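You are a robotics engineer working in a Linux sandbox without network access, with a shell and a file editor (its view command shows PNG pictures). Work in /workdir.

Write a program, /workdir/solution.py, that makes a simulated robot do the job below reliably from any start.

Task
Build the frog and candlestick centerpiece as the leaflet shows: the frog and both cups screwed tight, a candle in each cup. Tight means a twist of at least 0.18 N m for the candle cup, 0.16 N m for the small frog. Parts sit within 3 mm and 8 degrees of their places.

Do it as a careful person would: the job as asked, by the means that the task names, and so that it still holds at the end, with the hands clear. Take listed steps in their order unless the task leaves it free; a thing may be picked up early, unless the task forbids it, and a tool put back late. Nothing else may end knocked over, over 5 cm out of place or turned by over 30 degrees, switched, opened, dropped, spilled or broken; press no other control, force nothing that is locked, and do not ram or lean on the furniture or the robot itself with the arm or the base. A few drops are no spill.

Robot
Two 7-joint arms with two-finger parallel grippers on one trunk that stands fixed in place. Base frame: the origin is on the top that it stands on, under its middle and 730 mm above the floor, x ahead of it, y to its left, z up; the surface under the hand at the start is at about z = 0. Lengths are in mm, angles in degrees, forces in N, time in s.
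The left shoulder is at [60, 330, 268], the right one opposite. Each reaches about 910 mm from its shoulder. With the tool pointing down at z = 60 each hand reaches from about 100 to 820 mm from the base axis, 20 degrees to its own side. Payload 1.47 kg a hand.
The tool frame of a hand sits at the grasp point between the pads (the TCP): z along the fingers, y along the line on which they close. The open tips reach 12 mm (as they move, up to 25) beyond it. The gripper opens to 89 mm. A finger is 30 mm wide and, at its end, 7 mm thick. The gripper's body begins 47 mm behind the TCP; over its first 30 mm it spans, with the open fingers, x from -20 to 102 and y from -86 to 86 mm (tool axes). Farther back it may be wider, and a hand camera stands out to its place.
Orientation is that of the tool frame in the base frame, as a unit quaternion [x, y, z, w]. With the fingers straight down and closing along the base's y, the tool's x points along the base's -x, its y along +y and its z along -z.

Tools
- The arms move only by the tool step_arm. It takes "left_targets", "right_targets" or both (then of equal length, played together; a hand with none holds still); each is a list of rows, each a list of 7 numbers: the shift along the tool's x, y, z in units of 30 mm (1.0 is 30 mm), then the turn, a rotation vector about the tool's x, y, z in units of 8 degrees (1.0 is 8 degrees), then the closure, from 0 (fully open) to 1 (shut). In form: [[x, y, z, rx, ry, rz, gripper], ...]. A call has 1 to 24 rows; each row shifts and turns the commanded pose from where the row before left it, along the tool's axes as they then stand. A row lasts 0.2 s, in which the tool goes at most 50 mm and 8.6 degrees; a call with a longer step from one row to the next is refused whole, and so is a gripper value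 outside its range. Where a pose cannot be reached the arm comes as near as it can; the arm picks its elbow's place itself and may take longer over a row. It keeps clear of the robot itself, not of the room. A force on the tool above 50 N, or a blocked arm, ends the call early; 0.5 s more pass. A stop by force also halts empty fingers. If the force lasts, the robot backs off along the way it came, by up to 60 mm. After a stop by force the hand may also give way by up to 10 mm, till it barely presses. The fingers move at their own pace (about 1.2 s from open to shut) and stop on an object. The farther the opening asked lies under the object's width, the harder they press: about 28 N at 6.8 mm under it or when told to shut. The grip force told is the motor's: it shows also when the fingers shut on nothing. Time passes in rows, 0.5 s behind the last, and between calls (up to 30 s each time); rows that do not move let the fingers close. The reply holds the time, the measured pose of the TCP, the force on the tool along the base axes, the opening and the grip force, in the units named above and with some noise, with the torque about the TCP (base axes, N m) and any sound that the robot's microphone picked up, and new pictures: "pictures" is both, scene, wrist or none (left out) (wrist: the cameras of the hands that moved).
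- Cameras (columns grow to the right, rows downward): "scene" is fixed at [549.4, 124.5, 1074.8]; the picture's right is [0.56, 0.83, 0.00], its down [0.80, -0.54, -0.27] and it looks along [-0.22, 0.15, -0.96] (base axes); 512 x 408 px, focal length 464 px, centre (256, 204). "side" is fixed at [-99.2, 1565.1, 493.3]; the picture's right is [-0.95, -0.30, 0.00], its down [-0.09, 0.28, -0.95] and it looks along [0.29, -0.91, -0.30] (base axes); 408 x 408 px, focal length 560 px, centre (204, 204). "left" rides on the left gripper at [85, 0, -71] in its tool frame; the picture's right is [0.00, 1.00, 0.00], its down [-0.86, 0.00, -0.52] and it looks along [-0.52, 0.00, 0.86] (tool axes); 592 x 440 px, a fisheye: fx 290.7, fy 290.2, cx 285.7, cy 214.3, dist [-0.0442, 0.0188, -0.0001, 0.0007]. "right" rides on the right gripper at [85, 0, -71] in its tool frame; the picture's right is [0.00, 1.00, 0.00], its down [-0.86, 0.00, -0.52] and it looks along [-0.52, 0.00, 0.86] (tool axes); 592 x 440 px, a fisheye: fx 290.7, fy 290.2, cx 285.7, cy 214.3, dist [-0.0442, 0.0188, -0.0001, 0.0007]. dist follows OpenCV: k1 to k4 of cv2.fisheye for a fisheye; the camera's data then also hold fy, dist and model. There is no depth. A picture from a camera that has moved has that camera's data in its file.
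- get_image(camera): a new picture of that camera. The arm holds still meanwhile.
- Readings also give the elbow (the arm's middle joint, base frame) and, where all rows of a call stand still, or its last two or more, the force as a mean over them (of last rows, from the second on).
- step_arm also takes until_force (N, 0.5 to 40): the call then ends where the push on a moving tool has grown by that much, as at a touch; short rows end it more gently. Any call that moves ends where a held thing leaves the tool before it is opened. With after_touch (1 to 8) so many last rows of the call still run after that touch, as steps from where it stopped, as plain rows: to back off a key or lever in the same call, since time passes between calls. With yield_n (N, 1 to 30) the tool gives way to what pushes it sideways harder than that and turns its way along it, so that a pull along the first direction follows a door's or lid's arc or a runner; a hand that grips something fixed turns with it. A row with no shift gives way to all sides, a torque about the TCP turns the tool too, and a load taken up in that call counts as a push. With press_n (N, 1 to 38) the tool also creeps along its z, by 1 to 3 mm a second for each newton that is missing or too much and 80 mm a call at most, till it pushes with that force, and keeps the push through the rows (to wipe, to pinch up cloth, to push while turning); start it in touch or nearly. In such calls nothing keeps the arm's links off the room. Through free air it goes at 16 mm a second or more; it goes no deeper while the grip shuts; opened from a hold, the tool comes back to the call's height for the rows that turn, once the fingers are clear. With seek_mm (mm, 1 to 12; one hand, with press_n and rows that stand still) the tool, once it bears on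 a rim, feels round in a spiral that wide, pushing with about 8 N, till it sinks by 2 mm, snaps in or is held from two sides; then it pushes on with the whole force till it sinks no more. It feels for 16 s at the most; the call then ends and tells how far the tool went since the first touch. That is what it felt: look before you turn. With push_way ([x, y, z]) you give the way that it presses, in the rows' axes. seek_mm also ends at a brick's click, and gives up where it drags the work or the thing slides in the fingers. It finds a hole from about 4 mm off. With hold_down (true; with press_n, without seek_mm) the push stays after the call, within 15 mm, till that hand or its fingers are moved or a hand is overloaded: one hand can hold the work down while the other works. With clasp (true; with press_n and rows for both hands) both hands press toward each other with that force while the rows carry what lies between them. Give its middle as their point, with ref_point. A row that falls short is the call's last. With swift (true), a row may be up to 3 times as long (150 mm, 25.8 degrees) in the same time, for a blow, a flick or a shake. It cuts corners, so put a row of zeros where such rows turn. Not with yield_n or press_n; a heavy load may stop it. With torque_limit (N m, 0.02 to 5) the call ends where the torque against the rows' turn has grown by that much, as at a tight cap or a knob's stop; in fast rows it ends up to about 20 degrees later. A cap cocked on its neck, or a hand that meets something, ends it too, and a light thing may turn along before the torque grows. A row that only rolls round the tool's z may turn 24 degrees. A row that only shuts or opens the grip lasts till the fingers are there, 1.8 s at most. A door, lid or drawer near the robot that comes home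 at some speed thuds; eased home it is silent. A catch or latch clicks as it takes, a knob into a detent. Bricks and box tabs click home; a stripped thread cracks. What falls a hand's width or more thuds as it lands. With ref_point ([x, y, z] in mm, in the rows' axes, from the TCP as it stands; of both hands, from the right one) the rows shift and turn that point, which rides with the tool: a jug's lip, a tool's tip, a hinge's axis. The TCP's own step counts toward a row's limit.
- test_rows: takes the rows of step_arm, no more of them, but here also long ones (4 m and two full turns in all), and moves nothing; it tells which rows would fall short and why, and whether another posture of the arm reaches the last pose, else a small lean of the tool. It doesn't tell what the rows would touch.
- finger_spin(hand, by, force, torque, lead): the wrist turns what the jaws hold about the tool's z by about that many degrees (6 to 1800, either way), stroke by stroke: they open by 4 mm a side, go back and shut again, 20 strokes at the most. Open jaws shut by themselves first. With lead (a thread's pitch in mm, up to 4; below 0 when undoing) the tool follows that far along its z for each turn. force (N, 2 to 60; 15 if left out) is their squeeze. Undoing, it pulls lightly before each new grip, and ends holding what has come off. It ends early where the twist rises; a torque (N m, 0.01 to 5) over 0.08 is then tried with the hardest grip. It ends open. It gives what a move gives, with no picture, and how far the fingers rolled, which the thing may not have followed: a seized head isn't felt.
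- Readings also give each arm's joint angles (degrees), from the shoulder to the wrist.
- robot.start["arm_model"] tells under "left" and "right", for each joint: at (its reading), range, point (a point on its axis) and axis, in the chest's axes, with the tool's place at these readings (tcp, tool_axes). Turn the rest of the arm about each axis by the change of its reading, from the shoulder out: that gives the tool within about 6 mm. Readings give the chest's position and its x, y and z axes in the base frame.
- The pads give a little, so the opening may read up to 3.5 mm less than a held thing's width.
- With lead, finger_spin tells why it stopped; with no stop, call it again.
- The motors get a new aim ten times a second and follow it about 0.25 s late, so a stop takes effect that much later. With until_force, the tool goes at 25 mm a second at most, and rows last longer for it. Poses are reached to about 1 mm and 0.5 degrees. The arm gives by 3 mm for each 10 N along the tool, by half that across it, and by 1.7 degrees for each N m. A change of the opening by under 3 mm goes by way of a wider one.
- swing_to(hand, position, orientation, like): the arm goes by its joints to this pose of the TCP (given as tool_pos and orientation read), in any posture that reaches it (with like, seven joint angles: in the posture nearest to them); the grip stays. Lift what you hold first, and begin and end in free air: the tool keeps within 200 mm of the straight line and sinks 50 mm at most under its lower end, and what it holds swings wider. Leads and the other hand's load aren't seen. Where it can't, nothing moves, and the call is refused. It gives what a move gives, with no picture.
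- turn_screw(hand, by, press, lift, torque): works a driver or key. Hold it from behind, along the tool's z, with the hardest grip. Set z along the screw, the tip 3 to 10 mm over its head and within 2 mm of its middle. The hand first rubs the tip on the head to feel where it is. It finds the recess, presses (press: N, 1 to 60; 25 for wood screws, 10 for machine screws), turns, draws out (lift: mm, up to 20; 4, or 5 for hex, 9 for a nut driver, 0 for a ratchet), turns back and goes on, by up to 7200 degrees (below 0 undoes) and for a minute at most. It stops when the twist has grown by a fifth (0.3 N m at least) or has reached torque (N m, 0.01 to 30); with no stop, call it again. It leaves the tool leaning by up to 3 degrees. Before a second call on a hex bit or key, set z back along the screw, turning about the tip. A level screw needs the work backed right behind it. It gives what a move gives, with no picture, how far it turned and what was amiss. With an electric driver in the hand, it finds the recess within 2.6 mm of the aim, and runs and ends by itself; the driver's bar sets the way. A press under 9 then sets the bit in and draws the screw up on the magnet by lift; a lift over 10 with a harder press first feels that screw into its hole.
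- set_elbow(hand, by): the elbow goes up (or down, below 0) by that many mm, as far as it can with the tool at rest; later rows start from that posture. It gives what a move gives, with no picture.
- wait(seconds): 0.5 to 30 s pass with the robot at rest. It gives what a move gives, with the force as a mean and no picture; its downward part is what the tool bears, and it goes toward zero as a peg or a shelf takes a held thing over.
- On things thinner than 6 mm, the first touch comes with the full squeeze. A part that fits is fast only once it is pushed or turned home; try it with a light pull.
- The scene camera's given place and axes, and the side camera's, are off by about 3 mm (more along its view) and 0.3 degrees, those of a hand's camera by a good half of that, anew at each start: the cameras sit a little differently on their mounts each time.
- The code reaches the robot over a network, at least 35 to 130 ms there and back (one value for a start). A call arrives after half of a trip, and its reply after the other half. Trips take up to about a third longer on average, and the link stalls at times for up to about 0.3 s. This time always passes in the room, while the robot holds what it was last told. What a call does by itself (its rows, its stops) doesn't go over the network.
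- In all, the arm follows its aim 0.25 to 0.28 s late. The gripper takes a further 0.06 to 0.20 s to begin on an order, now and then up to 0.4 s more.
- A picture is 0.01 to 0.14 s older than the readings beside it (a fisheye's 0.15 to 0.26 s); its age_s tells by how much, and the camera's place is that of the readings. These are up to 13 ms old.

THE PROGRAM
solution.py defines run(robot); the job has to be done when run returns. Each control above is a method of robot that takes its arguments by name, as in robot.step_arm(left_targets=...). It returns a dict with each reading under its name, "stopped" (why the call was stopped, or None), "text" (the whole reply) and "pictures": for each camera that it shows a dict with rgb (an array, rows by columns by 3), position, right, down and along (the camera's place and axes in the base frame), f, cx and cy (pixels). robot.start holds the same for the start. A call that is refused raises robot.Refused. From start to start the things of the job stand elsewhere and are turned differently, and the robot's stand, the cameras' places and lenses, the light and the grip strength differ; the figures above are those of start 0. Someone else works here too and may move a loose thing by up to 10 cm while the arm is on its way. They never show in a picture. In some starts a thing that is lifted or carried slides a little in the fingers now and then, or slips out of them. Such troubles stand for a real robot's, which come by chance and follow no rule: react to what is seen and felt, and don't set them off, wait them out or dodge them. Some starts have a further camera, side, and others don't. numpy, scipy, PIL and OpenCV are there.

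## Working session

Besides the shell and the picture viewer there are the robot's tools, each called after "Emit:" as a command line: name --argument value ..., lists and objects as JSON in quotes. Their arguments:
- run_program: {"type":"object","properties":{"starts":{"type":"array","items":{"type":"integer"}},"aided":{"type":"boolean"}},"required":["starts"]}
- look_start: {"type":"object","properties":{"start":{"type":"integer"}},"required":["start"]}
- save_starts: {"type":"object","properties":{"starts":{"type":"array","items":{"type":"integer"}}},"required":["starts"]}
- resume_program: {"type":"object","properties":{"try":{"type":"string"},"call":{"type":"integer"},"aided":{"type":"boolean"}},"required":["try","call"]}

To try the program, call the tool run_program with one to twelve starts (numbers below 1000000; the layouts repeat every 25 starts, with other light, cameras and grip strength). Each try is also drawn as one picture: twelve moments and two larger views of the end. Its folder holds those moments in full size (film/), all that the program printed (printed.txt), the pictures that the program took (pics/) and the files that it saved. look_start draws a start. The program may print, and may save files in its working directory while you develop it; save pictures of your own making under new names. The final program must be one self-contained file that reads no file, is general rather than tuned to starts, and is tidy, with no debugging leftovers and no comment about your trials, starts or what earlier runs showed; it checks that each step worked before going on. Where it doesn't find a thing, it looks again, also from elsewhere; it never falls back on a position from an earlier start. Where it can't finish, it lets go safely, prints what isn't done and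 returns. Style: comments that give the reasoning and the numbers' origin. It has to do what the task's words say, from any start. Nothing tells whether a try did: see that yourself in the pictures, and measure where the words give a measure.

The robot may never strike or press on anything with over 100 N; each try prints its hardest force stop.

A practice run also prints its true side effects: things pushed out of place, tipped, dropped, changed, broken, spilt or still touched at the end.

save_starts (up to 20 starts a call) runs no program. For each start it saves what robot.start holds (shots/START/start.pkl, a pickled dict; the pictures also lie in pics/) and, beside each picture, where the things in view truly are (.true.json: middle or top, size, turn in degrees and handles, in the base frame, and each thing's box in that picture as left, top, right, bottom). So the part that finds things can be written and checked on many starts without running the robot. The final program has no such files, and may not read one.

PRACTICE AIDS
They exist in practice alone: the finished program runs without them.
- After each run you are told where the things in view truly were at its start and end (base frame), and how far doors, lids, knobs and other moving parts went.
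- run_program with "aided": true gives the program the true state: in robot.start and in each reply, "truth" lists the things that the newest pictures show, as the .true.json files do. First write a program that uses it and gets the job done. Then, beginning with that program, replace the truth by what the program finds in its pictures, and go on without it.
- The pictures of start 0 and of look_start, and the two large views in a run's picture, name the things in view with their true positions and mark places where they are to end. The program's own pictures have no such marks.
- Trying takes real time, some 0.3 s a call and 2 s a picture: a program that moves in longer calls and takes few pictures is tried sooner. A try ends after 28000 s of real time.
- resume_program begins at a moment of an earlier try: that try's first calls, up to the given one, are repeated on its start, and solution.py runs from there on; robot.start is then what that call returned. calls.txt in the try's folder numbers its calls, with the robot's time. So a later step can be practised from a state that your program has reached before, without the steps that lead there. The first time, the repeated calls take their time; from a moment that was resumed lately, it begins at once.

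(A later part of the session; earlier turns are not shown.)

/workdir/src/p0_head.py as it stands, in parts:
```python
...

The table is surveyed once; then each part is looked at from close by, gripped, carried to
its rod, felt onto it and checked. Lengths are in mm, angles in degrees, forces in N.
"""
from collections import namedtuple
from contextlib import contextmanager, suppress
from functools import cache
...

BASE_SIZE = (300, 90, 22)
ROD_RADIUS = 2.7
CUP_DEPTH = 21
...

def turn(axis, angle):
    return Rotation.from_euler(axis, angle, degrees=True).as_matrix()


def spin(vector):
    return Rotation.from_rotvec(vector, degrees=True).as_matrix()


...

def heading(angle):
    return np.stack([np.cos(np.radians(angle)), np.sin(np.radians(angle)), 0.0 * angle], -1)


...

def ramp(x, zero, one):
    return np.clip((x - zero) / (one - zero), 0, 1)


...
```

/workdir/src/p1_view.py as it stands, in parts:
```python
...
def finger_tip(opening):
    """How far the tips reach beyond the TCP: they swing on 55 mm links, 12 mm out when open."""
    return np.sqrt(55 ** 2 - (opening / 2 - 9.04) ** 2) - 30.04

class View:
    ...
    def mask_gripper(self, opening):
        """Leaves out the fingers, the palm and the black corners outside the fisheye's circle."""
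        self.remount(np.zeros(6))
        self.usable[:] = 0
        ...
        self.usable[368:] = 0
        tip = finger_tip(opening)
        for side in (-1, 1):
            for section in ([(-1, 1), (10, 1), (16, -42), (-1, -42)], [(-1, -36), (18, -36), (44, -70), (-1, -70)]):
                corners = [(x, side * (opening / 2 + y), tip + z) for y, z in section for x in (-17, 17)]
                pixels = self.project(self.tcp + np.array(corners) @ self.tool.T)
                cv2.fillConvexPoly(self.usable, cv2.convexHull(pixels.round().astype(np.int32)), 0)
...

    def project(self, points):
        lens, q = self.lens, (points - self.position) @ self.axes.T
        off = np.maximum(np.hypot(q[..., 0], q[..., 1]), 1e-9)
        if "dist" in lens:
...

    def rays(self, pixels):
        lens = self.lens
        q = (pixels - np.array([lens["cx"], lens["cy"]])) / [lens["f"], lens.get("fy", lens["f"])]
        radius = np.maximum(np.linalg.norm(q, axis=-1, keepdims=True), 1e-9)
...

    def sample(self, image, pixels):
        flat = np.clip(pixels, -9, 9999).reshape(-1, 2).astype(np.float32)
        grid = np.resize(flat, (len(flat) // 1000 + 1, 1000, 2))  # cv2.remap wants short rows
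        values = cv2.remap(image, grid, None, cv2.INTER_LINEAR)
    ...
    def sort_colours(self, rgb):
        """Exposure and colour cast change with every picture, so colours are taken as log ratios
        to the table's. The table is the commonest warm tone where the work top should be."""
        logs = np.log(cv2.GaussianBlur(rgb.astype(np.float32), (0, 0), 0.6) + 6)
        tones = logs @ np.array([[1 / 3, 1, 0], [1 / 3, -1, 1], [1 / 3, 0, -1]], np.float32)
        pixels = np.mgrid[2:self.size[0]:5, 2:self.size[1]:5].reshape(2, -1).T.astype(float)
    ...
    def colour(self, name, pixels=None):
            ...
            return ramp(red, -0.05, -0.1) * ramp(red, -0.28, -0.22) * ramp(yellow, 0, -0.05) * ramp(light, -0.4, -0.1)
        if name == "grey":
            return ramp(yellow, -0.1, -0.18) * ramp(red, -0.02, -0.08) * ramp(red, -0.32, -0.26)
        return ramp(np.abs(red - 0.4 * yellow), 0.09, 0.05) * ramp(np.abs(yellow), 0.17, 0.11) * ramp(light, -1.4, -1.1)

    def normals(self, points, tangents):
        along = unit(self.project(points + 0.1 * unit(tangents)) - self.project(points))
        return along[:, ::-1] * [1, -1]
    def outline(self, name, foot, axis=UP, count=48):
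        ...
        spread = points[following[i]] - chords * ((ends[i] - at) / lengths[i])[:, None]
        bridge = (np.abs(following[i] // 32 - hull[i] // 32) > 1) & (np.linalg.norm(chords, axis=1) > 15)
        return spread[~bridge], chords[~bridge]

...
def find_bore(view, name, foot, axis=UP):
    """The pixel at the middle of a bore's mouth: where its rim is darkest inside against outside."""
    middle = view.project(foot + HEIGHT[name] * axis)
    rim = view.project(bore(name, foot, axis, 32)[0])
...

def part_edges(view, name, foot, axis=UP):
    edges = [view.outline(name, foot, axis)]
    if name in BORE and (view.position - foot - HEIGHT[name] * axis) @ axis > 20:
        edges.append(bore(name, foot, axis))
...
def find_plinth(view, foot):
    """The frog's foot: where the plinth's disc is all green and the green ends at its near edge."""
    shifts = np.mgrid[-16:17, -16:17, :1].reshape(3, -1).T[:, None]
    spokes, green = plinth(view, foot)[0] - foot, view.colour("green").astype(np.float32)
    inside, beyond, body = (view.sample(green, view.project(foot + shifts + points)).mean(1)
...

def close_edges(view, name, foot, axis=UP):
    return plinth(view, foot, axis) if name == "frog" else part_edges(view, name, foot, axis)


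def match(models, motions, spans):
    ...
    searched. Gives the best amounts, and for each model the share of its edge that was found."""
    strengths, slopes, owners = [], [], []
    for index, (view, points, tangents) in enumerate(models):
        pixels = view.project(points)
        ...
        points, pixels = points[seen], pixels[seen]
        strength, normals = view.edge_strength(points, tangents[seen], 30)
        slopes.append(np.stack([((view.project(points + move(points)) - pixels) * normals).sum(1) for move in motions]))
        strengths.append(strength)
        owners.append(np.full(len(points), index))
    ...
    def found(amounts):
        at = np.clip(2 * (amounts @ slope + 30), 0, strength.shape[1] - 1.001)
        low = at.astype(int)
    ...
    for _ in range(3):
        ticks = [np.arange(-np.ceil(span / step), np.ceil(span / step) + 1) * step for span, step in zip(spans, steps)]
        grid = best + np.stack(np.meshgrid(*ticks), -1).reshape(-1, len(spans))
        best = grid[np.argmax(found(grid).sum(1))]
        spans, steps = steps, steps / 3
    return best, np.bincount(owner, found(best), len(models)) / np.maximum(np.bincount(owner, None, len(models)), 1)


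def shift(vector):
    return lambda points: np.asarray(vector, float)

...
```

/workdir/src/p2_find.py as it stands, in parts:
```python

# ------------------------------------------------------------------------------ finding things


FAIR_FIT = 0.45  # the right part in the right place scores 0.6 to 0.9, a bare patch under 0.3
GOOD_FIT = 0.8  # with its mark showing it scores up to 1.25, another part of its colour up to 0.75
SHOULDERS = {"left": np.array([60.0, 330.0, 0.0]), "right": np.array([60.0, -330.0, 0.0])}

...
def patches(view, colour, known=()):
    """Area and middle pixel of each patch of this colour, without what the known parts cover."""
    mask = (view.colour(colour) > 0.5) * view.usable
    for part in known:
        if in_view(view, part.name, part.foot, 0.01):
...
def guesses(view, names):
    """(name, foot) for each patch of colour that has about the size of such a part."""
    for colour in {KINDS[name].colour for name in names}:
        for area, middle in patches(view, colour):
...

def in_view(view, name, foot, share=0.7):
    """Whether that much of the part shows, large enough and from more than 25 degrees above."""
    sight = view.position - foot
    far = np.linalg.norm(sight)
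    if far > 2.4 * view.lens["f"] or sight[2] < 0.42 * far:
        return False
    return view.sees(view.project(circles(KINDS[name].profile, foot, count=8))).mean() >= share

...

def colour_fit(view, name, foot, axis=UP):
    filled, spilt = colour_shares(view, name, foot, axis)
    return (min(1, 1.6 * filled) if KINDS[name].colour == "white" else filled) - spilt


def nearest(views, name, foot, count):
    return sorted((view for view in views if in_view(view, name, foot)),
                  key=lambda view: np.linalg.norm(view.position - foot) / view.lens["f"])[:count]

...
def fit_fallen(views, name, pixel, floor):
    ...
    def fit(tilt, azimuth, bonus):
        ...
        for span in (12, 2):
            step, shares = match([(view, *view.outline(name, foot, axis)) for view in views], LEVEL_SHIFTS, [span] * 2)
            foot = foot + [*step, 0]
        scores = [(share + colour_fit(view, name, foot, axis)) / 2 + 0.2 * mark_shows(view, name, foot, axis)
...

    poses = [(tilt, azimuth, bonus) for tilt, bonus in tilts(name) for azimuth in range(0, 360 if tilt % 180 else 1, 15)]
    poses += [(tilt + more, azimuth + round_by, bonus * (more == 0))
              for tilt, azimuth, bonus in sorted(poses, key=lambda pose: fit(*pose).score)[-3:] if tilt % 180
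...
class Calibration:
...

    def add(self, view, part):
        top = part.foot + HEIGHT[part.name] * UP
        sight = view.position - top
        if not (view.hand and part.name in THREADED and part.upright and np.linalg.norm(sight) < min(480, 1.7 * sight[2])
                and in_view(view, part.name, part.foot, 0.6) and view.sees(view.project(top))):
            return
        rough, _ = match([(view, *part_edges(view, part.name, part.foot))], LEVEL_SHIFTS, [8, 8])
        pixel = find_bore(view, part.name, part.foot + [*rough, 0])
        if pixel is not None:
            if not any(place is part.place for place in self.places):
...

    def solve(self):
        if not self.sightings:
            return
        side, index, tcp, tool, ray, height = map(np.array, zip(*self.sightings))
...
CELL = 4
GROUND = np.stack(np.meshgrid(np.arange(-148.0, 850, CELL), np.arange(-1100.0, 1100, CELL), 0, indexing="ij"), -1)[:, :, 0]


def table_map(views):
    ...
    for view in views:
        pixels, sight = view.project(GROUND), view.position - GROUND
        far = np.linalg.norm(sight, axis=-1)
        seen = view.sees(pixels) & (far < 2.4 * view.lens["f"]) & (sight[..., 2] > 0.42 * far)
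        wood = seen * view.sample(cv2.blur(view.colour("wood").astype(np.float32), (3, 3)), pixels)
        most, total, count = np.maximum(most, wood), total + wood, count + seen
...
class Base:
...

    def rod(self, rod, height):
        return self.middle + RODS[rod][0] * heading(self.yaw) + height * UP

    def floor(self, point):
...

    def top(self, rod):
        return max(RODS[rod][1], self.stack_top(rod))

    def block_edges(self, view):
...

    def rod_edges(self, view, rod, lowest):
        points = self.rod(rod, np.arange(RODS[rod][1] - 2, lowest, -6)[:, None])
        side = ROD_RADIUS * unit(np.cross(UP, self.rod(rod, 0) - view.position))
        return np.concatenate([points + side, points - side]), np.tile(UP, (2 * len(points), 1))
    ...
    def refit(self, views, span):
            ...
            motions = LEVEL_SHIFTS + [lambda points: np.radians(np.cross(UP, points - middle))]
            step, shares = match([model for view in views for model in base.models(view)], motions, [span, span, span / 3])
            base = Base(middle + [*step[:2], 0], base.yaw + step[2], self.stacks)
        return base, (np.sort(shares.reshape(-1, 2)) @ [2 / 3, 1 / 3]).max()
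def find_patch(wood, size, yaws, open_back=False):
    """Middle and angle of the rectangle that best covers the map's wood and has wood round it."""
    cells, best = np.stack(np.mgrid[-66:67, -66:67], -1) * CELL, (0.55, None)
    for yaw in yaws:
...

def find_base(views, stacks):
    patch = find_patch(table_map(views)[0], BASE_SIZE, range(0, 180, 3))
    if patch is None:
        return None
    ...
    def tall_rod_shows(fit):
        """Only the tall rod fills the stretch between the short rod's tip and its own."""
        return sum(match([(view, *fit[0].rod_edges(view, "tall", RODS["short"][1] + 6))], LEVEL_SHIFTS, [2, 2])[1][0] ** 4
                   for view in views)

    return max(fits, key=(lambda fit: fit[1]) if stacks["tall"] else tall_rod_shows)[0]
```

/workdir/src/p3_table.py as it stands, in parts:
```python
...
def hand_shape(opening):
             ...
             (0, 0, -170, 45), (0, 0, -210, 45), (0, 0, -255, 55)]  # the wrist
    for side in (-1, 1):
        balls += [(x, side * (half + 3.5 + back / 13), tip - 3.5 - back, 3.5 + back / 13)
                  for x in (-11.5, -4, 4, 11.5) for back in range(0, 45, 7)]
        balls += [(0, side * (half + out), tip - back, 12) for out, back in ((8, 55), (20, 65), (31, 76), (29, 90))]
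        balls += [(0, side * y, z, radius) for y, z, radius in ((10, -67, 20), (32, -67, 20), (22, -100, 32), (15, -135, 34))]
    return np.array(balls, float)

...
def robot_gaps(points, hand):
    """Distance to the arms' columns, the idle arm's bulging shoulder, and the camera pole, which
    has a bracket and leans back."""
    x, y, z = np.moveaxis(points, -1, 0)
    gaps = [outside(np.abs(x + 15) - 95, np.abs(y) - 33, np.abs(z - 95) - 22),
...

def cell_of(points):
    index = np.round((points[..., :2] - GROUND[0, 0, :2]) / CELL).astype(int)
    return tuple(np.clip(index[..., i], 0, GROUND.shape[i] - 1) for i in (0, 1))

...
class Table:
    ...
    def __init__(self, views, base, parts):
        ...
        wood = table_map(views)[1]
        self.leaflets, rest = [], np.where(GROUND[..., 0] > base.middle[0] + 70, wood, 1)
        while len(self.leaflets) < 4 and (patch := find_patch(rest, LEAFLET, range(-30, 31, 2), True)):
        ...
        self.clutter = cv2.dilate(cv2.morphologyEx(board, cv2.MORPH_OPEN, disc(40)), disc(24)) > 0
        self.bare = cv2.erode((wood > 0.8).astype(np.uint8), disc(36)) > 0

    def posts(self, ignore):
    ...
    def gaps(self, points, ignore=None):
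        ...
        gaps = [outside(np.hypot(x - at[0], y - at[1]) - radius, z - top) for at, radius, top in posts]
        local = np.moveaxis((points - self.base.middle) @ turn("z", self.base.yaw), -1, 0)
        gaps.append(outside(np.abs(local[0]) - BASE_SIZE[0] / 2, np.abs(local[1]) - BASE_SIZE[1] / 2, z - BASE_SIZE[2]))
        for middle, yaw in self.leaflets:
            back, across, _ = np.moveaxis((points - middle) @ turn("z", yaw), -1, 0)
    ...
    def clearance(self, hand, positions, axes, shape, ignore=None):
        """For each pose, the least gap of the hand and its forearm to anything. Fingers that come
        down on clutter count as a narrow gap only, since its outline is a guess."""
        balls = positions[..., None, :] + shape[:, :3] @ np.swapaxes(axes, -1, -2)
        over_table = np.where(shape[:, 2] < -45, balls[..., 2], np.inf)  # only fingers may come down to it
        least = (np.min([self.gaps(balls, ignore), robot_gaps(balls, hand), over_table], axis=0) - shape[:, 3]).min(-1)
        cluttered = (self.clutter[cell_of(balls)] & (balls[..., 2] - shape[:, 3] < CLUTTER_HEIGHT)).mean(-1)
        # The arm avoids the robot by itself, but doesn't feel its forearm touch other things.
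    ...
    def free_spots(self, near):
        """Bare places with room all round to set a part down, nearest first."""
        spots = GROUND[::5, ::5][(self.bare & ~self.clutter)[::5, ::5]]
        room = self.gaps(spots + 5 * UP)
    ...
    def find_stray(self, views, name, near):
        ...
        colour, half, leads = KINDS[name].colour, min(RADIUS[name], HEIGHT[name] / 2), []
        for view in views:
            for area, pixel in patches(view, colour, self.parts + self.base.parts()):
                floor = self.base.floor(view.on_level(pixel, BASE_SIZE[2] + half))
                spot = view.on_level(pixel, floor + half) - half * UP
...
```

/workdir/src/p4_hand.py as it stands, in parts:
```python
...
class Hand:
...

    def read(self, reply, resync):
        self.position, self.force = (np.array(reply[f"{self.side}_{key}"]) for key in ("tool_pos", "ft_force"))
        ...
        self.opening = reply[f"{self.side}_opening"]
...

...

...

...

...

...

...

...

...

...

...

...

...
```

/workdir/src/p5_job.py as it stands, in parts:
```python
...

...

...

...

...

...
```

```bash
cd /workdir && cat > /tmp/tidy1.py <<'EOF'
import re
def edit(path, pairs):
    s = open(path).read()
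    for a, b in pairs:
        assert s.count(a) == 1, (path, s.count(a), a)
        s = s.replace(a, b)
    open(path, 'w').write(s)

edit('src/p0_head.py', [
('''The table is surveyed once; then each part is looked at from close by, gripped, carried to
its rod, felt onto it and checked. Lengths are in mm, angles in degrees, forces in N.
''', '''The table is surveyed once; then each part is looked at from close by, gripped, carried to
its rod, felt onto it and checked. Whatever goes wrong on the way raises a Setback, after which
the hand backs out, looks again and takes the step up from where things really are.
Lengths are in mm, angles in degrees, forces in N, torques in N m.
'''),
('''BASE_SIZE = (300, 90, 22)
''', '''# The base, its rods and the cup's socket, measured like the parts.
BASE_SIZE = (300, 90, 22)
'''),
('''def turn(axis, angle):
''', '''def turn(axis, angle):
    """The rotation matrix for an angle about "x", "y" or "z"."""
'''),
('''def spin(vector):
''', '''def spin(vector):
    """The rotation matrix for a rotation vector; spin_of goes the other way."""
'''),
('''def heading(angle):
''', '''def heading(angle):
    """The level unit vector at this angle from x; bearing goes the other way."""
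'''),
('''def ramp(x, zero, one):
''', '''def ramp(x, zero, one):
    """A soft threshold: 0 at zero, 1 at one, linear between."""
'''),
])

edit('src/p1_view.py', [
('''    """How far the tips reach beyond the TCP: they swing on 55 mm links, 12 mm out when open."""
''', '''    """How far the tips reach beyond the TCP. They swing on 55 mm links; the other two numbers
    make that 12 mm when open and 25 mm at the most, as in the data sheet."""
'''),
('''        """Leaves out the fingers, the palm and the black corners outside the fisheye's circle."""
''', '''        """Leaves out the black corners outside the fisheye's circle (radius 300 px), the palm
        (from row 368 down) and the fingers. A finger is two prisms, 2 mm larger than it is."""
'''),
('''        tip = finger_tip(opening)
        for side in (-1, 1):
            for section in ([(-1, 1), (10, 1), (16, -42), (-1, -42)], [(-1, -36), (18, -36), (44, -70), (-1, -70)]):
''', '''        tip = finger_tip(opening)
        blade, link = [(-1, 1), (10, 1), (16, -42), (-1, -42)], [(-1, -36), (18, -36), (44, -70), (-1, -70)]
        for side in (-1, 1):
            for section in (blade, link):
'''),
('''    def project(self, points):
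''', '''    def project(self, points):
        """The pixels of points in the base frame, by OpenCV's fisheye model or a pinhole's."""
'''),
('''    def rays(self, pixels):
''', '''    def rays(self, pixels):
        """Unit directions in the base frame: the inverse of project."""
'''),
('''    def sample(self, image, pixels):
''', '''    def sample(self, image, pixels):
        """The image's values at an array of pixels of any shape; 0 outside the picture."""
'''),
('''        to the table's. The table is the commonest warm tone where the work top should be."""
        logs = np.log(cv2.GaussianBlur(rgb.astype(np.float32), (0, 0), 0.6) + 6)
''', '''        to the table's: lightness, red against green, green against blue (yellow). The table is
        the commonest warm tone where the work top should be, deep shade (under 30) left out."""
        logs = np.log(cv2.GaussianBlur(rgb.astype(np.float32), (0, 0), 0.6) + 6)  # 6 drowns the grain in the dark
'''),
('''        if name == "grey":
            return ramp(yellow, -0.1, -0.18) * ramp(red, -0.02, -0.08) * ramp(red, -0.32, -0.26)
        return ramp(np.abs(red - 0.4 * yellow), 0.09, 0.05) * ramp(np.abs(yellow), 0.17, 0.11) * ramp(light, -1.4, -1.1)

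    def normals(self, points, tangents):
''', '''        # Wood, lit or in shade.
        return ramp(abs(red - 0.4 * yellow), 0.09, 0.05) * ramp(abs(yellow), 0.17, 0.11) * ramp(light, -1.4, -1.1)

    def normals(self, points, tangents):
        """The picture's direction across an edge at each of its points."""
'''),
('''        bridge = (np.abs(following[i] // 32 - hull[i] // 32) > 1) & (np.linalg.norm(chords, axis=1) > 15)
''', '''        # Each circle has 32 points, so a bridge is a long chord that skips a circle.
        bridge = (np.abs(following[i] // 32 - hull[i] // 32) > 1) & (np.linalg.norm(chords, axis=1) > 15)
'''),
('''    """The pixel at the middle of a bore's mouth: where its rim is darkest inside against outside."""
''', '''    """The pixel at the middle of a bore's mouth: where its rim is darkest inside against outside,
    within 4 px and in steps of an eighth. None if it isn't at least a fifth darker there."""
'''),
('''def part_edges(view, name, foot, axis=UP):
''', '''def part_edges(view, name, foot, axis=UP):
    """A part's outline, and the mouth of its hole if that faces the camera."""
'''),
('''    """The frog's foot: where the plinth's disc is all green and the green ends at its near edge."""
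''', '''    """The frog's foot: where the plinth's disc is all green and the green ends at its near edge.
    The search goes 16 mm each way, as far as the frog's body can mislead a fit of its outline."""
'''),
('''def close_edges(view, name, foot, axis=UP):
''', '''def close_edges(view, name, foot, axis=UP):
    """The edges that can be trusted to a millimetre from close by."""
'''),
('''    strengths, slopes, owners = [], [], []
    for index''', '''    strengths, slopes, owners, span_px = [], [], [], 30
    for index'''),
('''        strength, normals = view.edge_strength(points, tangents[seen], 30)
        slopes.append(np.stack([((view.project(points + move(points)) - pixels) * normals).sum(1) for move in motions]))
''', '''        strength, normals = view.edge_strength(points, tangents[seen], span_px)
        moved = np.stack([view.project(points + move(points)) for move in motions])
        slopes.append(((moved - pixels) * normals).sum(2))
'''),
('''(amounts @ slope + 30)''', '''(amounts @ slope + span_px)'''),
('''        ticks = [np.arange(-np.ceil(span / step), np.ceil(span / step) + 1) * step for span, step in zip(spans, steps)]
''', '''        ticks = [np.arange(-count, count + 1) * step for count, step in zip(np.ceil(spans / steps), steps)]
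'''),
('''    return best, np.bincount(owner, found(best), len(models)) / np.maximum(np.bincount(owner, None, len(models)), 1)


def shift(vector):
''', '''    sums, counts = (np.bincount(owner, weights, len(models)) for weights in (found(best), None))
    return best, sums / np.maximum(counts, 1)


def shift(vector):
    """A motion for match that moves all points alike."""
'''),
])

edit('src/p2_find.py', [
('''# ------------------------------------------------------------------------------ finding things


FAIR_FIT''', '''# ------------------------------------------------------------------------------ finding things

FAIR_FIT'''),
('''SHOULDERS = {"left"''', '''# The spots on the table under the shoulders, from the data sheet.
SHOULDERS = {"left"'''),
('''    """Area and middle pixel of each patch of this colour, without what the known parts cover."""
''', '''    """Area and middle pixel of each patch of this colour, without what the known parts cover.
    The smallest part fills about 80 px of the farthest picture; under 25 px is a speck."""
'''),
('''    """(name, foot) for each patch of colour that has about the size of such a part."""
''', '''    """(name, foot) for each patch of colour that has about the size of such a part, and wood round it."""
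'''),
('''def in_view(view, name, foot, share=0.7):
    """Whether that much of the part shows, large enough and from more than 25 degrees above."""
    sight = view.position - foot
    far = np.linalg.norm(sight)
    if far > 2.4 * view.lens["f"] or sight[2] < 0.42 * far:
        return False
    return view.sees(''', '''def in_range(view, points):
    """Whether a pixel there spans under 2.4 mm, and the view is from more than 25 degrees above."""
    sight = view.position - points
    far = np.linalg.norm(sight, axis=-1)
    return (far < 2.4 * view.lens["f"]) & (sight[..., 2] > np.sin(np.radians(25)) * far)


def in_view(view, name, foot, share=0.7):
    """Whether that much of the part shows, well enough to be fitted."""
    return in_range(view, foot) and view.sees('''),
('''def colour_fit(view, name, foot, axis=UP):
''', '''def colour_fit(view, name, foot, axis=UP):
    """1 where the colour fills the outline and ends there. Only the lit 60 % of a white part look white."""
'''),
('''def nearest(views, name, foot, count):
''', '''def nearest(views, name, foot, count):
    """The views that show this part largest."""
'''),
('''    poses = [(tilt, azimuth, bonus) for tilt, bonus in tilts(name) for azimuth in range(0, 360 if tilt % 180 else 1, 15)]
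''', '''    # Every 15 degrees round, then finer about the three best.
    poses = [(tilt, azimuth, bonus) for tilt, bonus in tilts(name)
             for azimuth in range(0, 360 if tilt % 180 else 1, 15)]
'''),
('''            step, shares = match([(view, *view.outline(name, foot, axis)) for view in views], LEVEL_SHIFTS, [span] * 2)
''', '''            outlines = [(view, *view.outline(name, foot, axis)) for view in views]
            step, shares = match(outlines, LEVEL_SHIFTS, [span] * 2)
'''),
('''    def add(self, view, part):
        top = part.foot + HEIGHT[part.name] * UP
        sight = view.position - top
        if not (view.hand and part.name in THREADED and part.upright and np.linalg.norm(sight) < min(480, 1.7 * sight[2])
                and in_view(view, part.name, part.foot, 0.6) and view.sees(view.project(top))):
            return
''', '''    def add(self, view, part):
        """Notes the ray to a bore that shows well: 4 px wide (480 mm away), from 36 degrees above."""
        top = part.foot + HEIGHT[part.name] * UP
        sight = view.position - top
        if not (view.hand and part.name in THREADED and part.upright
                and np.linalg.norm(sight) < min(480, 1.7 * sight[2])
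                and in_view(view, part.name, part.foot, 0.6) and view.sees(view.project(top))):
            return
'''),
('''    def solve(self):
''', '''    def solve(self):
        """Fits both mounts, and the bores' places along with them, to all the rays so far."""
'''),
('''GROUND = np.stack(np.meshgrid(np.arange(-148.0, 850, CELL), np.arange(-1100.0, 1100, CELL), 0, indexing="ij"), -1)[:, :, 0]
''', '''GROUND = np.stack(np.mgrid[-148.0:850:CELL, -1100:1100:CELL, :1], -1)[:, :, 0]
'''),
('''        pixels, sight = view.project(GROUND), view.position - GROUND
        far = np.linalg.norm(sight, axis=-1)
        seen = view.sees(pixels) & (far < 2.4 * view.lens["f"]) & (sight[..., 2] > 0.42 * far)
''', '''        pixels = view.project(GROUND)
        seen = view.sees(pixels) & in_range(view, GROUND)
'''),
('''    def rod(self, rod, height):
''', '''    def rod(self, rod, height):
        """The point on a rod's axis at this height."""
'''),
('''    def top(self, rod):
''', '''    def top(self, rod):
        """Height of the rod's tip, or of what covers it."""
'''),
('''    def rod_edges(self, view, rod, lowest):
''', '''    def rod_edges(self, view, rod, lowest):
        """Both sides of a rod, from its tip down to this height."""
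'''),
('''            step, shares = match([model for view in views for model in base.models(view)], motions, [span, span, span / 3])
''', '''            models = [model for view in views for model in base.models(view)]
            step, shares = match(models, motions, [span, span, span / 3])  # a degree moves the ends by 3 mm
'''),
('''    """Middle and angle of the rectangle that best covers the map's wood and has wood round it."""
''', '''    """Middle and angle of the rectangle that best covers the map's wood and has 24 mm of wood
    round it. A perfect one scores 1; None if none scores clearly over a half."""
'''),
('''def find_base(views, stacks):
''', '''def find_base(views, stacks):
    """The base, from the patch that it covers in every view; its rods tell which way round it stands."""
'''),
('''        return sum(match([(view, *fit[0].rod_edges(view, "tall", RODS["short"][1] + 6))], LEVEL_SHIFTS, [2, 2])[1][0] ** 4
                   for view in views)
''', '''        models = [(view, *fit[0].rod_edges(view, "tall", RODS["short"][1] + 6)) for view in views]
        return sum(match([model], LEVEL_SHIFTS, [2, 2])[1][0] ** 4 for model in models)
'''),
])

edit('src/p3_table.py', [
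('''        balls += [(0, side * (half + out), tip - back, 12) for out, back in ((8, 55), (20, 65), (31, 76), (29, 90))]
        balls += [(0, side * y, z, radius) for y, z, radius in ((10, -67, 20), (32, -67, 20), (22, -100, 32), (15, -135, 34))]
''', '''        balls += [(0, side * (half + out), tip - back, 12) for out, back in links]
        balls += [(0, side * y, z, radius) for y, z, radius in body]
'''),
('''    for side in (-1, 1):
        balls += [(x, side * (half + 3.5''', '''    links = (8, 55), (20, 65), (31, 76), (29, 90)  # these move with the fingers
    body = (10, -67, 20), (32, -67, 20), (22, -100, 32), (15, -135, 34)
    for side in (-1, 1):
        # A finger is 30 mm wide and 7 mm thick at its tip, and twice that 45 mm farther back.
        balls += [(x, side * (half + 3.5'''),
('''    has a bracket and leans back."""
''', '''    has a bracket and leans back. The sizes are taken from the side camera's pictures."""
'''),
('''def cell_of(points):
''', '''def cell_of(points):
    """The map's index for each point."""
'''),
('''        self.leaflets, rest = [], ''', '''        # The leaflets stand behind the base, roughly facing the robot.
        self.leaflets, rest = [], '''),
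('''        self.bare = cv2.erode((wood > 0.8).astype(np.uint8), disc(36)) > 0
''', '''        self.bare = cv2.erode((wood > 0.8).astype(np.uint8), disc(36)) > 0  # the widest part's radius is 28
'''),
('''        local = np.moveaxis((points - self.base.middle) @ turn("z", self.base.yaw), -1, 0)
        gaps.append(outside(np.abs(local[0]) - BASE_SIZE[0] / 2, np.abs(local[1]) - BASE_SIZE[1] / 2, z - BASE_SIZE[2]))
''', '''        along, across, _ = np.moveaxis(np.abs((points - self.base.middle) @ turn("z", self.base.yaw)), -1, 0)
        gaps.append(outside(along - BASE_SIZE[0] / 2, across - BASE_SIZE[1] / 2, z - BASE_SIZE[2]))
'''),
('''        """For each pose, the least gap of the hand and its forearm to anything. Fingers that come
        down on clutter count as a narrow gap only, since its outline is a guess."""
''', '''        """For each pose, the least gap of the hand and its forearm to anything; 15 mm is as good as
        more. Fingers that come down on clutter count as a narrow gap only, since its outline is a guess."""
'''),
('''        least = (np.min([self.gaps(balls, ignore), robot_gaps(balls, hand), over_table], axis=0) - shape[:, 3]).min(-1)
''', '''        gaps = np.min([self.gaps(balls, ignore), robot_gaps(balls, hand), over_table], axis=0)
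        least = (gaps - shape[:, 3]).min(-1)
'''),
('''        """Bare places with room all round to set a part down, nearest first."""
''', '''        """Bare places to set a part down. Room all round counts first, up to the 75 mm that an open
        hand needs; among equals, the nearest come first."""
'''),
('''        for view in views:
            for area, pixel in patches(view, colour, self.parts''', '''        for view in views:
            # A lead is a patch of its colour, at least a sixth of its size, where nothing known stands.
            for area, pixel in patches(view, colour, self.parts'''),
])

edit('src/p4_hand.py', [
('''    def read(self, reply, resync):
        self.position, self.force = (np.array(reply[f"{self.side}_{key}"]) for key in ("tool_pos", "ft_force"))
        self.joints, self.elbow = reply[f"{self.side}_joint angles"], np.array(reply[f"{self.side}_elbow"])
''', '''    def read(self, reply, resync):
        """Takes in a reply. After a stop, or with resync, the next rows count from the measured pose."""
        self.position, self.elbow, self.joints = (np.array(reply[f"{self.side}_{key}"])
                                                  for key in ("tool_pos", "elbow", "joint angles"))
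'''),
('''    def rows(self, poses):
''', '''    def rows(self, poses):
        """Poses in the base frame as step_arm's rows, in its units of 30 mm and 8 degrees."""
'''),
('''        poses = blend(self.aim, poses[0], 46) + poses[1:]
        for first in range(0, len(poses), 24):
''', '''        poses = blend(self.aim, poses[0], 46) + poses[1:]  # a row may go 50 mm, and a call has 24
        for first in range(0, len(poses), 24):
'''),
('''    def go(self, position, axes=None, stride=45, rest=0, **options):
''', '''    def go(self, position, axes=None, stride=45, rest=0, **options):
        """A straight move. Two rows of rest let the arm stop before a picture, which is 0.26 s old."""
'''),
('''    def open_to(self, opening):
''', '''    def open_to(self, opening):
        """Sets the opening for the moves to come."""
'''),
('''    def fingers(self, opening):
''', '''    def fingers(self, opening):
        """Moves the fingers now."""
'''),
('''        """Whether the load is still gripped where it was, or near enough for the same width."""
''', '''        """Whether the load is still gripped at about the same width; the pads give by up to 3.5 mm."""
'''),
('''    def underside(self):
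''', '''    def underside(self):
        """Height of the load's foot."""
'''),
('''    def polar(self, pose):
''', '''    def polar(self, pose):
        """The inverse of round_shoulder."""
'''),
('''        effort = np.cumsum([0, *np.maximum(np.linalg.norm(np.diff(places, axis=0), axis=1) / 45, np.abs(np.diff(yaws)) / 7.5)])
        marks = np.linspace(0, effort[-1], int(effort[-1]) + 2)[1:]
        return [(np.array([np.interp(mark, effort, column) for column in places.T]), tool_axes(np.interp(mark, effort, yaws)))
                for mark in marks]
''', '''        # Spread the rows evenly, at nine tenths of the 50 mm and 8.6 degrees that one may take.
        effort = np.maximum(np.linalg.norm(np.diff(places, axis=0), axis=1) / 45, np.abs(np.diff(yaws)) / 7.5)
        effort = np.cumsum([0, *effort])
        marks = np.linspace(0, effort[-1], int(effort[-1]) + 2)[1:]
        rows = np.column_stack([np.interp(marks, effort, column) for column in (*places.T, yaws)])
        return [(row[:3], tool_axes(row[3])) for row in rows]
'''),
('''        its reach, short of the wall's sill, and ahead of the camera pole."""
''', '''        its reach (see reaches), short of the wall's sill, and ahead of the camera pole."""
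'''),
('''        and the joint before it (76 mm inboard) within 650 mm of the shoulder."""
''', '''        and the joint before it (76 mm inboard) within 650 mm of the shoulder, which is 268 mm high.
        Nor can it go more than 27 degrees behind the shoulder."""
'''),
])

edit('src/p5_job.py', [
('''class Job:
    def __init__''', '''class Job:
    """The whole task: what is known of the table, and the moves that change it."""

    def __init__'''),
('''    def park(self, hand):
''', '''    def park(self, hand):
        """Straight out to its own side, where the other arm doesn't come."""
'''),
('''    def roomiest_arc(self, hand, gate):
''', '''    def roomiest_arc(self, hand, gate):
        """Of the arcs that turn the wrist early or late, the one on which the camera stays clearest."""
'''),
('''    def travel(self, hand, gate, rest=0):
''', '''    def travel(self, hand, gate, rest=0):
        """Up to carrying height and round to the gate. A hand that is stopped gets clear, then gives up."""
'''),
('''        scores = room + np.minimum(room - 3, 0) * 3''', '''        # Scores are in mm of room. Under 3 mm, a move's error, each one counts fourfold.
        scores = room + np.minimum(room - 3, 0) * 3'''),
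('''        ways = [way for way in ways if way.score > -20]
        for way in sorted(ways, key=lambda way: 4 * sum(likeness(way, old) for old in self.tried) - way.score)[:40]:
''', '''        ways = [way for way in ways if way.score > -20]  # a 3 mm overlap, which the model's margins cover
        ways.sort(key=lambda way: 4 * sum(likeness(way, old) for old in self.tried) - way.score)
        for way in ways[:40]:
'''),
('''    def survey(self):
''', '''    def survey(self):
        """Finds the parts, calibrates the cameras on them, and maps the base and all that is in the way."""
'''),
('''            if (part is not target and part.upright and apart(part.foot, view.tcp) < 200
                    and in_view(view, part.name, part.foot, 0.9) and fit_part([view], part.name, part.foot, 5).score < 0.3):
                found = next((found for found in sight_parts([view], [part.name]) if self.table.unclaimed(found, part)), None)
                if found and found.score > 0.6 and 8 < apart(found.foot, part.foot) < 130:
''', '''            if (part is not target and part.upright and apart(part.foot, view.tcp) < 200
                    and in_view(view, part.name, part.foot, 0.9)
                    and fit_part([view], part.name, part.foot, 5).score < 0.3):
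                sighted = sight_parts([view], [part.name])
                found = next((found for found in sighted if self.table.unclaimed(found, part)), None)
                if found and found.score > 0.6 and 8 < apart(found.foot, part.foot) < 130:  # they move it by 100
'''),
('''    def look_for_base(self):
''', '''    def look_for_base(self):
        """Searches where the base was last seen, then everywhere."""
'''),
('''        if seen.score < FAIR_FIT or (pixel is None if name in THREADED else mark_shows(view, name, seen.foot, UP) < 0.5):
            return False
''', '''        marked = pixel is not None if name in THREADED else mark_shows(view, name, seen.foot, UP) >= 0.5
        if seen.score < FAIR_FIT or not marked:
            return False
'''),
('''        part.foot = seen.foot if pixel is None else view.on_level(pixel, seen.foot[2] + HEIGHT[name]) - HEIGHT[name] * UP
''', '''        part.foot = seen.foot
        if pixel is not None:
            part.foot = view.on_level(pixel, seen.foot[2] + HEIGHT[name]) - HEIGHT[name] * UP
'''),
('''        edges = close_edges(view, part.name, part.foot) if part.upright else view.outline(part.name, part.foot, part.axis)
        return''', '''        edges = (close_edges if part.upright else View.outline)(view, part.name, part.foot, part.axis)
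        return'''),
('''    def rod_ways(self, hand, load, rod):
''', '''    def rod_ways(self, hand, load, rod):
        """Ways to bring a load to its rod. What is screwed must be held in line with the wrist."""
'''),
('''    def pick(self, name, rod):
''', '''    def pick(self, name, rod):
        """Takes the handiest part of this kind, with a look from above and one between the fingers."""
'''),
('''        """Starts the thread, makes it tight and lets go."""
''', '''        """Starts the thread with 220 degrees under a light push, makes it tight and lets go.
        The lead of 0.9 mm is how far a part sinks in one turn."""
'''),
('''    def do_step(self, name, rod):
''', '''    def do_step(self, name, rod):
        """One step of the leaflet. It takes two rounds if all goes well, and up to eight for a fallen part."""
'''),
('''            except Setback as setback:
                print(f"{name}: {setback}")
''', '''            except (Setback, self.robot.Refused) as setback:
                print(f"{name}: {setback}")
'''),
('''def run(robot):
    job, to_do = Job(robot), list(STEPS)
''', '''def run(robot):
    """Works through the leaflet's steps, and ends with the hands empty and clear whatever happens."""
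    job, to_do = Job(robot), list(STEPS)
'''),
('''    except (GiveUp, Setback, robot.Refused) as trouble:
        print(f"Stopped: {trouble}")
''', '''    except Exception as trouble:  # not only GiveUp: no fault may leave a part in the hand
        print(f"Stopped: {trouble!r}")
'''),
])
EOF
python3 /tmp/tidy1.py && ./build.sh final && awk 'length>120{print FILENAME": "FNR": "length}' src/*.py; grep -n '"grey"\|\.force\b' src/*.py trace.py wrap.py
```

```text
1711 solution.py
```

```bash
cd /workdir && cat vlib.py dev.py; cat t_plan2.py; ls runs/025_start25 | head -20
```

```text
import pickle, cv2, numpy as np, glob, types, re
import dev
from dev import *
import _m as M
def raw(run, n):
    d = pickle.load(open('/workdir/runs/%s/v_%03d.pkl' % (run, n), 'rb')); d['rgb'] = cv2.imdecode(d.pop('png'), 1); return d
def load(run, n, mount=None):
    d = raw(run, n); h = None
    if 'cam' in d:
        h = types.SimpleNamespace(position=d['tcp'], opening=d['opening'], mount=d['mount'] if mount is None else mount, side=d['cam'], load=d['load'] and M.Load(*d['load']))
    v = M.View({k: x for k, x in d.items() if k in ('rgb','position','right','down','along','f','fy','cx','cy','dist','model')}, h); v.d = d; v.rgb = d['rgb']; v.n = n
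    return v
def count(run): return len(glob.glob('/workdir/runs/%s/v_*.pkl' % run))
def dots(im, px, col=(255,0,0), s=1):
    for p in px*s + (s-1)/2: cv2.circle(im, (int(round(p[0]*16)), int(round(p[1]*16))), 16, col, -1, cv2.LINE_AA, 4)
def sheet(ims, path, cols=3):
    h=max(i.shape[0] for i in ims); w=max(i.shape[1] for i in ims); rows=(len(ims)+cols-1)//cols
    out=np.zeros((rows*h, cols*w,3),np.uint8)
    for k,i in enumerate(ims): out[k//cols*h:k//cols*h+i.shape[0], k%cols*w:k%cols*w+i.shape[1]]=i
    cv2.imwrite(path, out[...,::-1])
def lab(im, t):
    im=im.copy(); cv2.putText(im,t,(4,16),0,0.5,(255,255,0),1,cv2.LINE_AA); return im
if __name__=='__main__':
    import sys
    run=sys.argv[1]; ns=[int(a) for a in sys.argv[2:]]
    sheet([lab(raw(run,n)['rgb'],'%s %d t=%.0f'%(run,n,raw(run,n)['t'])) for n in ns],'/workdir/view/s.png',2 if len(ns)<5 else 3)
import glob,pickle,json,numpy as np,cv2,types
from truthlib import *; from mont import *
src=''.join(open(f).read() for f in sorted(glob.glob('/workdir/src/p*.py')))
open('/workdir/_m.py','w').write(src)
from _m import *
class FH:
    def __init__(s,side): s.side=side; s.mount=np.zeros(6)
def views(d,sel=lambda n:True):
    H={'left':FH('left'),'right':FH('right')}; out={}
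    for n,c in runpics(d).items():
        if not sel(n): continue
        h=None
        if 'dist' in c:
            h=H[c.get('cam') or ('right' if n.startswith('right') else 'left')]; h.position=c['tcp']; h.opening=c['opening']
        v=View(c,h); v.rgb=c['rgb']; v.name=n; out[n]=v
    views.hands=list(H.values())
    return out
COL={'green':(0,255,0),'blue':(0,80,255),'brass':(255,220,0),'brown':(255,0,0),'white':(255,255,255),'grey':(90,0,140),'wood':(70,70,70)}
def classes(v):
    P=np.stack([v.colour(k)*(0.9 if k=='grey' else 1) for k in COL],-1); im=np.array(list(COL.values()),np.uint8)[P.argmax(-1)]; im[P.max(-1)<.5]=0
    im[v.usable==0]=v.rgb[v.usable==0]; return im
from t_fall import *
import pickle
np.set_printoptions(precision=1,suppress=True)
class R:
    start=pickle.load(open(glob.glob('shots/*/start.pkl')[0],'rb')); start['stopped']=None; start.setdefault('text','')
def table_for(run):
    t=table_of(run,24); return M.Table([load(run,n) for n in range(1,24)],t.base,t.parts)
if __name__=='__main__':
  for run in sys.argv[1:]:
    T=table_for(run); J=M.Job(R); J.table=T; txt=[]; t0=time.time()
    for name,rod in M.STEPS:
        best=[]
        for rad in (52,-200):
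            M.FOREARM_RADIUS=rad
            opts=[(w,p) for p in T.parts if p.name==name for w in J.ways_to(p,rod)]
            best.append(max(opts,key=lambda o:o[0].score) if opts else (None,None))
        M.FOREARM_RADIUS=52
        w,p=best[0]
        if w is None: txt.append(name+' NONE'); T.base.stacks[rod].append(name); continue
        T.parts.remove(p); J.busy=w.hand; b=max([x.score for x in J.rod_ways(w.hand,w.load,rod)],default=None)
        if w.score<3 or w.score<best[1][0].score-0.5 or b is None or b<3: txt.append('%s%s %s l%d s%.0f/%.0f%s'%(name.split()[-1],tuple(int(v) for v in p.foot[:2]),w.hand.side[0],w.load.lean,w.score,best[1][0].score,' RELAY' if b is None else ' rod%.0f'%b if b<3 else ''))
        T.base.stacks[rod].append(name)
    print(run,'%.0fs'%(time.time()-t0),' | '.join(txt),flush=True)
calls.txt
film
film.png
log.txt
pics
printed.txt
solution.py
v_001.pkl
v_002.pkl
v_003.pkl
v_004.pkl
v_005.pkl
v_006.pkl
v_007.pkl
v_008.pkl
v_009.pkl
v_010.pkl
v_011.pkl
v_012.pkl
v_013.pkl
```

```bash
cd /workdir && cat old/src_027/p*.py > _old.py 2>/dev/null || ls old/src_027; cat > t_equiv.py <<'EOF'
import sys, types, pickle, glob, time, numpy as np
import vlib, _old, _m
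def views(M, run, ns):
    out=[]; H={s:types.SimpleNamespace(side=s,mount=np.zeros(6)) for s in ('left','right')}
    for n in ns:
        d=vlib.raw(run,n); h=None
        if 'cam' in d: h=H[d['cam']]; h.position=d['tcp']; h.opening=d['opening']
        out.append(M.View({k:x for k,x in d.items() if k in ('rgb','position','right','down','along','f','fy','cx','cy','dist','model')},h))
    return out,list(H.values())
class R:
    start=pickle.load(open(glob.glob('shots/*/start.pkl')[0],'rb')); start['stopped']=None; start.setdefault('text','')
def survey(M, run):
    V,H=views(M,run,range(1,24)); names=[n for n,_ in M.STEPS]; C=M.Calibration(H)
    s=M.sight_parts(V,sorted(set(names)))
    for p in M.take_stock(s,names):
        for v in V: C.add(v,p)
    C.solve()
    for v in V[1:]: v.remount(v.hand.mount)
    b=M.find_base(V,{r:[] for r in M.RODS}); P=M.take_stock([M.fit_part(V,p.name,p.foot,6) for p in s],names)
    T=M.Table(V,b,P); J=M.Job(R); J.table=T
    W=[w.score for p in P[:3] for w in J.ways_to(p,'tall')]
    arc=J.hands[0].arc(J.hands[0].round_shoulder(-40,380,300,100))
    f=M.fit_fallen(M.nearest(V,P[0].name,P[0].foot,2),P[0].name,M.nearest(V,P[0].name,P[0].foot,2)[0].project(P[0].middle()),0)
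    return [np.array([p.foot for p in P]),b.middle,np.array([b.yaw]),H[0].mount,H[1].mount,T.clutter*1.,T.bare*1.,np.array(W),np.array([a[0] for a in arc]),np.array([a[1] for a in arc]),f.foot,np.sort(M.hand_shape(50),0)]
for run in sys.argv[1:]:
    a,b=survey(_old,run),survey(_m,run)
    print(run,[float(np.abs(x-y).max().round(4)) for x,y in zip(a,b)])
EOF
time python3 t_equiv.py 025_start25 025_start29
```

```text
025_start25 [0.0, 0.0, 0.0, 0.0, 0.0, 0.0, 0.0, 0.0, 0.0, 0.0, 0.0, 0.0]
025_start29 [0.0, 0.0, 0.0, 0.0, 0.0, 0.0, 0.0, 0.0, 0.0, 0.0, 0.0, 0.0]
real	2m41.451s
user	2m44.025s
sys	0m2.664s
```

```bash
cd /workdir && grep STATE runs/027_start4/log.txt | cut -c1-170
```

```text
   7   14.3 STATE to [  59.3 -710.1  339.9] q [-64. -21. -21. 118.  -7.  82.   7.] elbow [  20. -286.  560.]
   9   16.9 STATE set_elbow -40 [  60.  -710.3  340.2] q [-20. -36. -51. 116. -28.  89.  26.] elbow [ -93. -320.  526.]
   9   16.9 STATE refused it found no way there; nothing moved
  10   18.0 STATE flip [  60.  -710.3  340.3] q [-20. -36. -51. 116. -28.  89.  26.] elbow [ -93. -320.  526.]
  12   21.6 STATE to [ 330.3 -435.1  301.1] q [  9. -41. -22. 137. -14.  82.  16.] elbow [ -93. -375.  519.]
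  14   23.6 STATE set_elbow 400 [ 330.2 -435.1  301.1] q [  4. -40. -18. 138. -12.  81.  13.] elbow [ -90. -358.  524.]
  16   27.5 STATE to [387.  -58.9 299.4] q [ 33. -10.   6. 116.   1.  74.  -1.] elbow [  56. -325.  565.]
  18   29.4 STATE set_elbow 400 [387.  -58.8 299.4] q [ 33. -10.   6. 116.   1.  74.  -1.] elbow [  56. -325.  565.]
  20   32.0 STATE to [ 214.5 -145.6  299.9] q [ 40. -49.   6. 144.   5.  85.  -6.] elbow [ -85. -445.  500.]
  22   34.0 STATE set_elbow 400 [ 214.5 -145.5  299.9] q [ 40. -49.   6. 144.   5.  85.  -6.] elbow [ -85. -445.  500.]
  24   39.7 STATE to [  61.7 -709.4  342.8] q [-26. -33. -48. 116. -24.  88.  22.] elbow [ -73. -312.  534.]
  26   42.0 STATE set_elbow 400 [  61.6 -709.3  342.9] q [-57. -22. -26. 117. -10.  83.   9.] elbow [   5. -287.  557.]
  28   45.3 STATE flip [  61.9 -709.2  342.8] q [ 17. -72. -49. 111. -55. 118.  53.] elbow [-183. -444.  389.]
  30   48.2 STATE set_elbow 400 [  61.5 -709.3  342.6] q [-52. -23. -31. 117. -12.  83.  11.] elbow [  -6. -291.  554.]
  32   50.6 STATE to [  60.4 -810.5  340.8] q [-51.   0. -39.  98.   0.  82.   0.] elbow [  63. -383.  562.]
  34   53.6 STATE set_elbow -40 [  60.5 -810.5  340.6] q [ -12.   33. -100.   96.   32.   90.  -24.] elbow [ 196. -413.  519.]
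  34   53.6 STATE refused it found no way there; nothing moved
  35   54.7 STATE flip [  60.5 -810.5  340.6] q [ -12.   33. -100.   96.   32.   90.  -24.] elbow [ 196. -413.  519.]
  37   58.9 STATE to [ 329.2 -436.8  300.2] q [  77.   70. -136.  133.   42.  105.  -50.] elbow [156. -82. 405.]
  39   61.7 STATE set_elbow 400 [ 329.2 -437.   300.8] q [ 143.   38. -168.  138.    7.   80.   -8.] elbow [ -49. -237.  527.]
  41   65.3 STATE to [389.9 -57.3 300. ] q [ 153.   21. -122.  115.   18.   77.  -15.] elbow [   9. -256.  549.]
  43   67.4 STATE set_elbow 400 [389.9 -57.2 300. ] q [ 162.   17. -129.  115.   13.   76.  -11.] elbow [  22. -272.  560.]
  45   70.0 STATE to [ 213.8 -146.1  301.1] q [ 156.   74. -143.  140.   37.  106.  -51.] elbow [-176. -191.  391.]
  47   72.1 STATE set_elbow 400 [ 213.8 -146.6  300.9] q [ 172.   64. -147.  141.   30.   97.  -39.] elbow [-178. -264.  434.]
  49   78.2 STATE to [  58.4 -810.1  339. ] q [  62.   -0. -152.   98.   -0.   81.   -0.] elbow [  57. -385.  561.]
  51   80.1 STATE set_elbow 400 [  58.4 -810.1  339. ] q [  62.   -0. -152.   98.   -0.   81.   -0.] elbow [  57. -385.  561.]
  53   83.5 STATE flip [  58.5 -809.6  339.4] q [ 27. -64. -63.  93. -60. 112.  42.] elbow [-142. -484.  418.]
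  55   86.2 STATE set_elbow 400 [  58.8 -810.1  338.9] q [  5. -11. -88.  98. -11.  82.   8.] elbow [  15. -386.  556.]
  58   91.6 STATE to [ 59.6 709.6 340.1] q [-48. -24. -34. 117. -13.  83.  12.] elbow [-12. 291. 555.]
  60   93.9 STATE set_elbow -40 [ 60.  709.4 340.1] q [-17. -39. -52. 116. -29.  90.  28.] elbow [-102.  324.  519.]
  60   93.9 STATE refused it found no way there; nothing moved
  61   95.0 STATE flip [ 60.  709.4 340.2] q [-17. -39. -52. 116. -29.  90.  28.] elbow [-102.  324.  519.]
  63   98.7 STATE to [329.8 436.5 300.5] q [ 13. -42. -25. 137. -17.  83.  18.] elbow [-96. 388. 518.]
  65  101.1 STATE set_elbow 400 [330.4 436.1 301. ] q [-15. -38.  -4. 138.  -3.  80.   3.] elbow [-74. 298. 530.]
  67  104.9 STATE to [389.7  57.1 299.3] q [ 14. -11.  23. 116.   4.  74.  -4.] elbow [ 46. 310. 567.]
  69  106.8 STATE set_elbow 400 [389.8  57.1 299.3] q [ 14. -11.  23. 116.   4.  74.  -4.] elbow [ 46. 310. 567.]
  71  109.5 STATE to [213.6 146.5 298.2] q [ 25. -51.  16. 144.  12.  86. -16.] elbow [-123.  400.  488.]
  73  111.5 STATE set_elbow 400 [213.6 146.5 298.2] q [ 30. -50.  13. 144.  10.  86. -12.] elbow [-113.  419.  495.]
  75  117.9 STATE to [ 59.1 709.8 340.6] q [-36. -28. -42. 117. -18.  85.  17.] elbow [-43. 298. 545.]
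  77  120.3 STATE set_elbow 400 [ 59.5 710.5 340.9] q [-67. -20. -19. 117.  -6.  82.   6.] elbow [ 24. 290. 561.]
  79  123.2 STATE flip [ 59.4 710.8 341.3] q [-86. -19.  -3. 117.  -1.  82.   1.] elbow [ 54. 286. 562.]
  81  125.1 STATE set_elbow 400 [ 59.4 710.8 341.3] q [-86. -19.  -3. 117.  -1.  82.   1.] elbow [ 54. 286. 562.]
  83  127.3 STATE to [ 57.  807.8 340.2] q [-85.  -0.  -5.  99.   0.  81.  -0.] elbow [ 58. 382. 562.]
  85  130.9 STATE set_elbow -40 [ 57.3 808.4 340.1] q [ 11. -32. -79.  97. -31.  90.  24.] elbow [-73. 407. 522.]
  87  136.3 STATE flip [ 57.3 808.8 340.2] q [-169.   31.  100.   97.  -30.   89.   23.] elbow [-70. 410. 524.]
  89  140.5 STATE to [331.8 436.6 298.8] q [-147.   50.  143.  136.  -27.   88.   30.] elbow [-89. 463. 492.]
  91  142.8 STATE set_elbow 400 [331.8 436.6 298.8] q [-175.   40.  160.  137.  -12.   81.   14.] elbow [-86. 361. 524.]
  93  146.6 STATE to [389.   56.7 301.7] q [-109.   12.  152.  116.   -6.   75.    5.] elbow [ 79. 352. 564.]
  95  148.5 STATE set_elbow 400 [389.   56.6 301.7] q [-109.   12.  152.  116.   -6.   75.    5.] elbow [ 79. 352. 564.]
  97  151.1 STATE to [210.9 144.3 301.1] q [-100.   52.  161.  143.  -15.   88.   19.] elbow [ 44. 528. 488.]
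  99  153.2 STATE set_elbow 400 [210.9 144.4 301.1] q [-106.   50.  165.  143.  -12.   87.   15.] elbow [ 20. 519. 490.]
 101  160.0 STATE to [ 63.1 811.5 333.4] q [-163.   42.  104.   96.  -40.   95.   30.] elbow [-104.  430.  494.]
 103  162.4 STATE set_elbow 400 [ 63.1 811.7 332.9] q [-171.    8.   86.   99.   -8.   81.    6.] elbow [ 26. 386. 558.]
 105  166.7 STATE flip [ 62.9 812.  333.1] q [-106.    1.   16.   98.   -0.   81.    0.] elbow [ 59. 389. 558.]
 107  168.6 STATE set_elbow 400 [ 62.9 812.  333.1] q [-106.    1.   16.   98.   -0.   81.    0.] elbow [ 59. 389. 558.]
```

```bash
cd /workdir && cat > exp_base.py <<'EOF'
def _exp(robot):
    job = Job(robot); job.survey()
    seed = int(abs(robot.start['right_tool_pos'][0] * 10) + abs(robot.start['left_tool_pos'][1] * 10)); rng = np.random.default_rng(seed)
    pick = job.pick
    def pick_then_corrupt(name, rod):
        pick(name, rod)
        if _S.pop('corrupt', None):
            b = job.table.base; step = rng.uniform(25, 95) * heading(rng.uniform(0, 360)); yaw = rng.uniform(-12, 12)
            job.table.base = Base(b.middle + step, b.yaw + yaw, b.stacks); _log('CORRUPT', step, yaw, 'was', _fmt(b))
    job.pick = pick_then_corrupt
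    try:
        for i, (name, rod) in enumerate(STEPS[:-1]):
            if i in (0, 3, 7, 13, 16): _S['corrupt'] = True
            if i in (2, 12): _log('UNTWIST'); job.untwist(job.busy); _log('STATE', job.busy.joints, job.busy.elbow)
            job.do_step(name, rod)
        pick(*STEPS[-1]); _log('GIVING UP')
    except (GiveUp, Setback) as e: print('Stopped', e)
    job.stand_clear()
def run(robot):
    try: _exp(_Robot(robot))
    except Exception: _log(_tb.format_exc()); raise
EOF
./build.sh exp_base.py
```

```text
1820 solution.py
```

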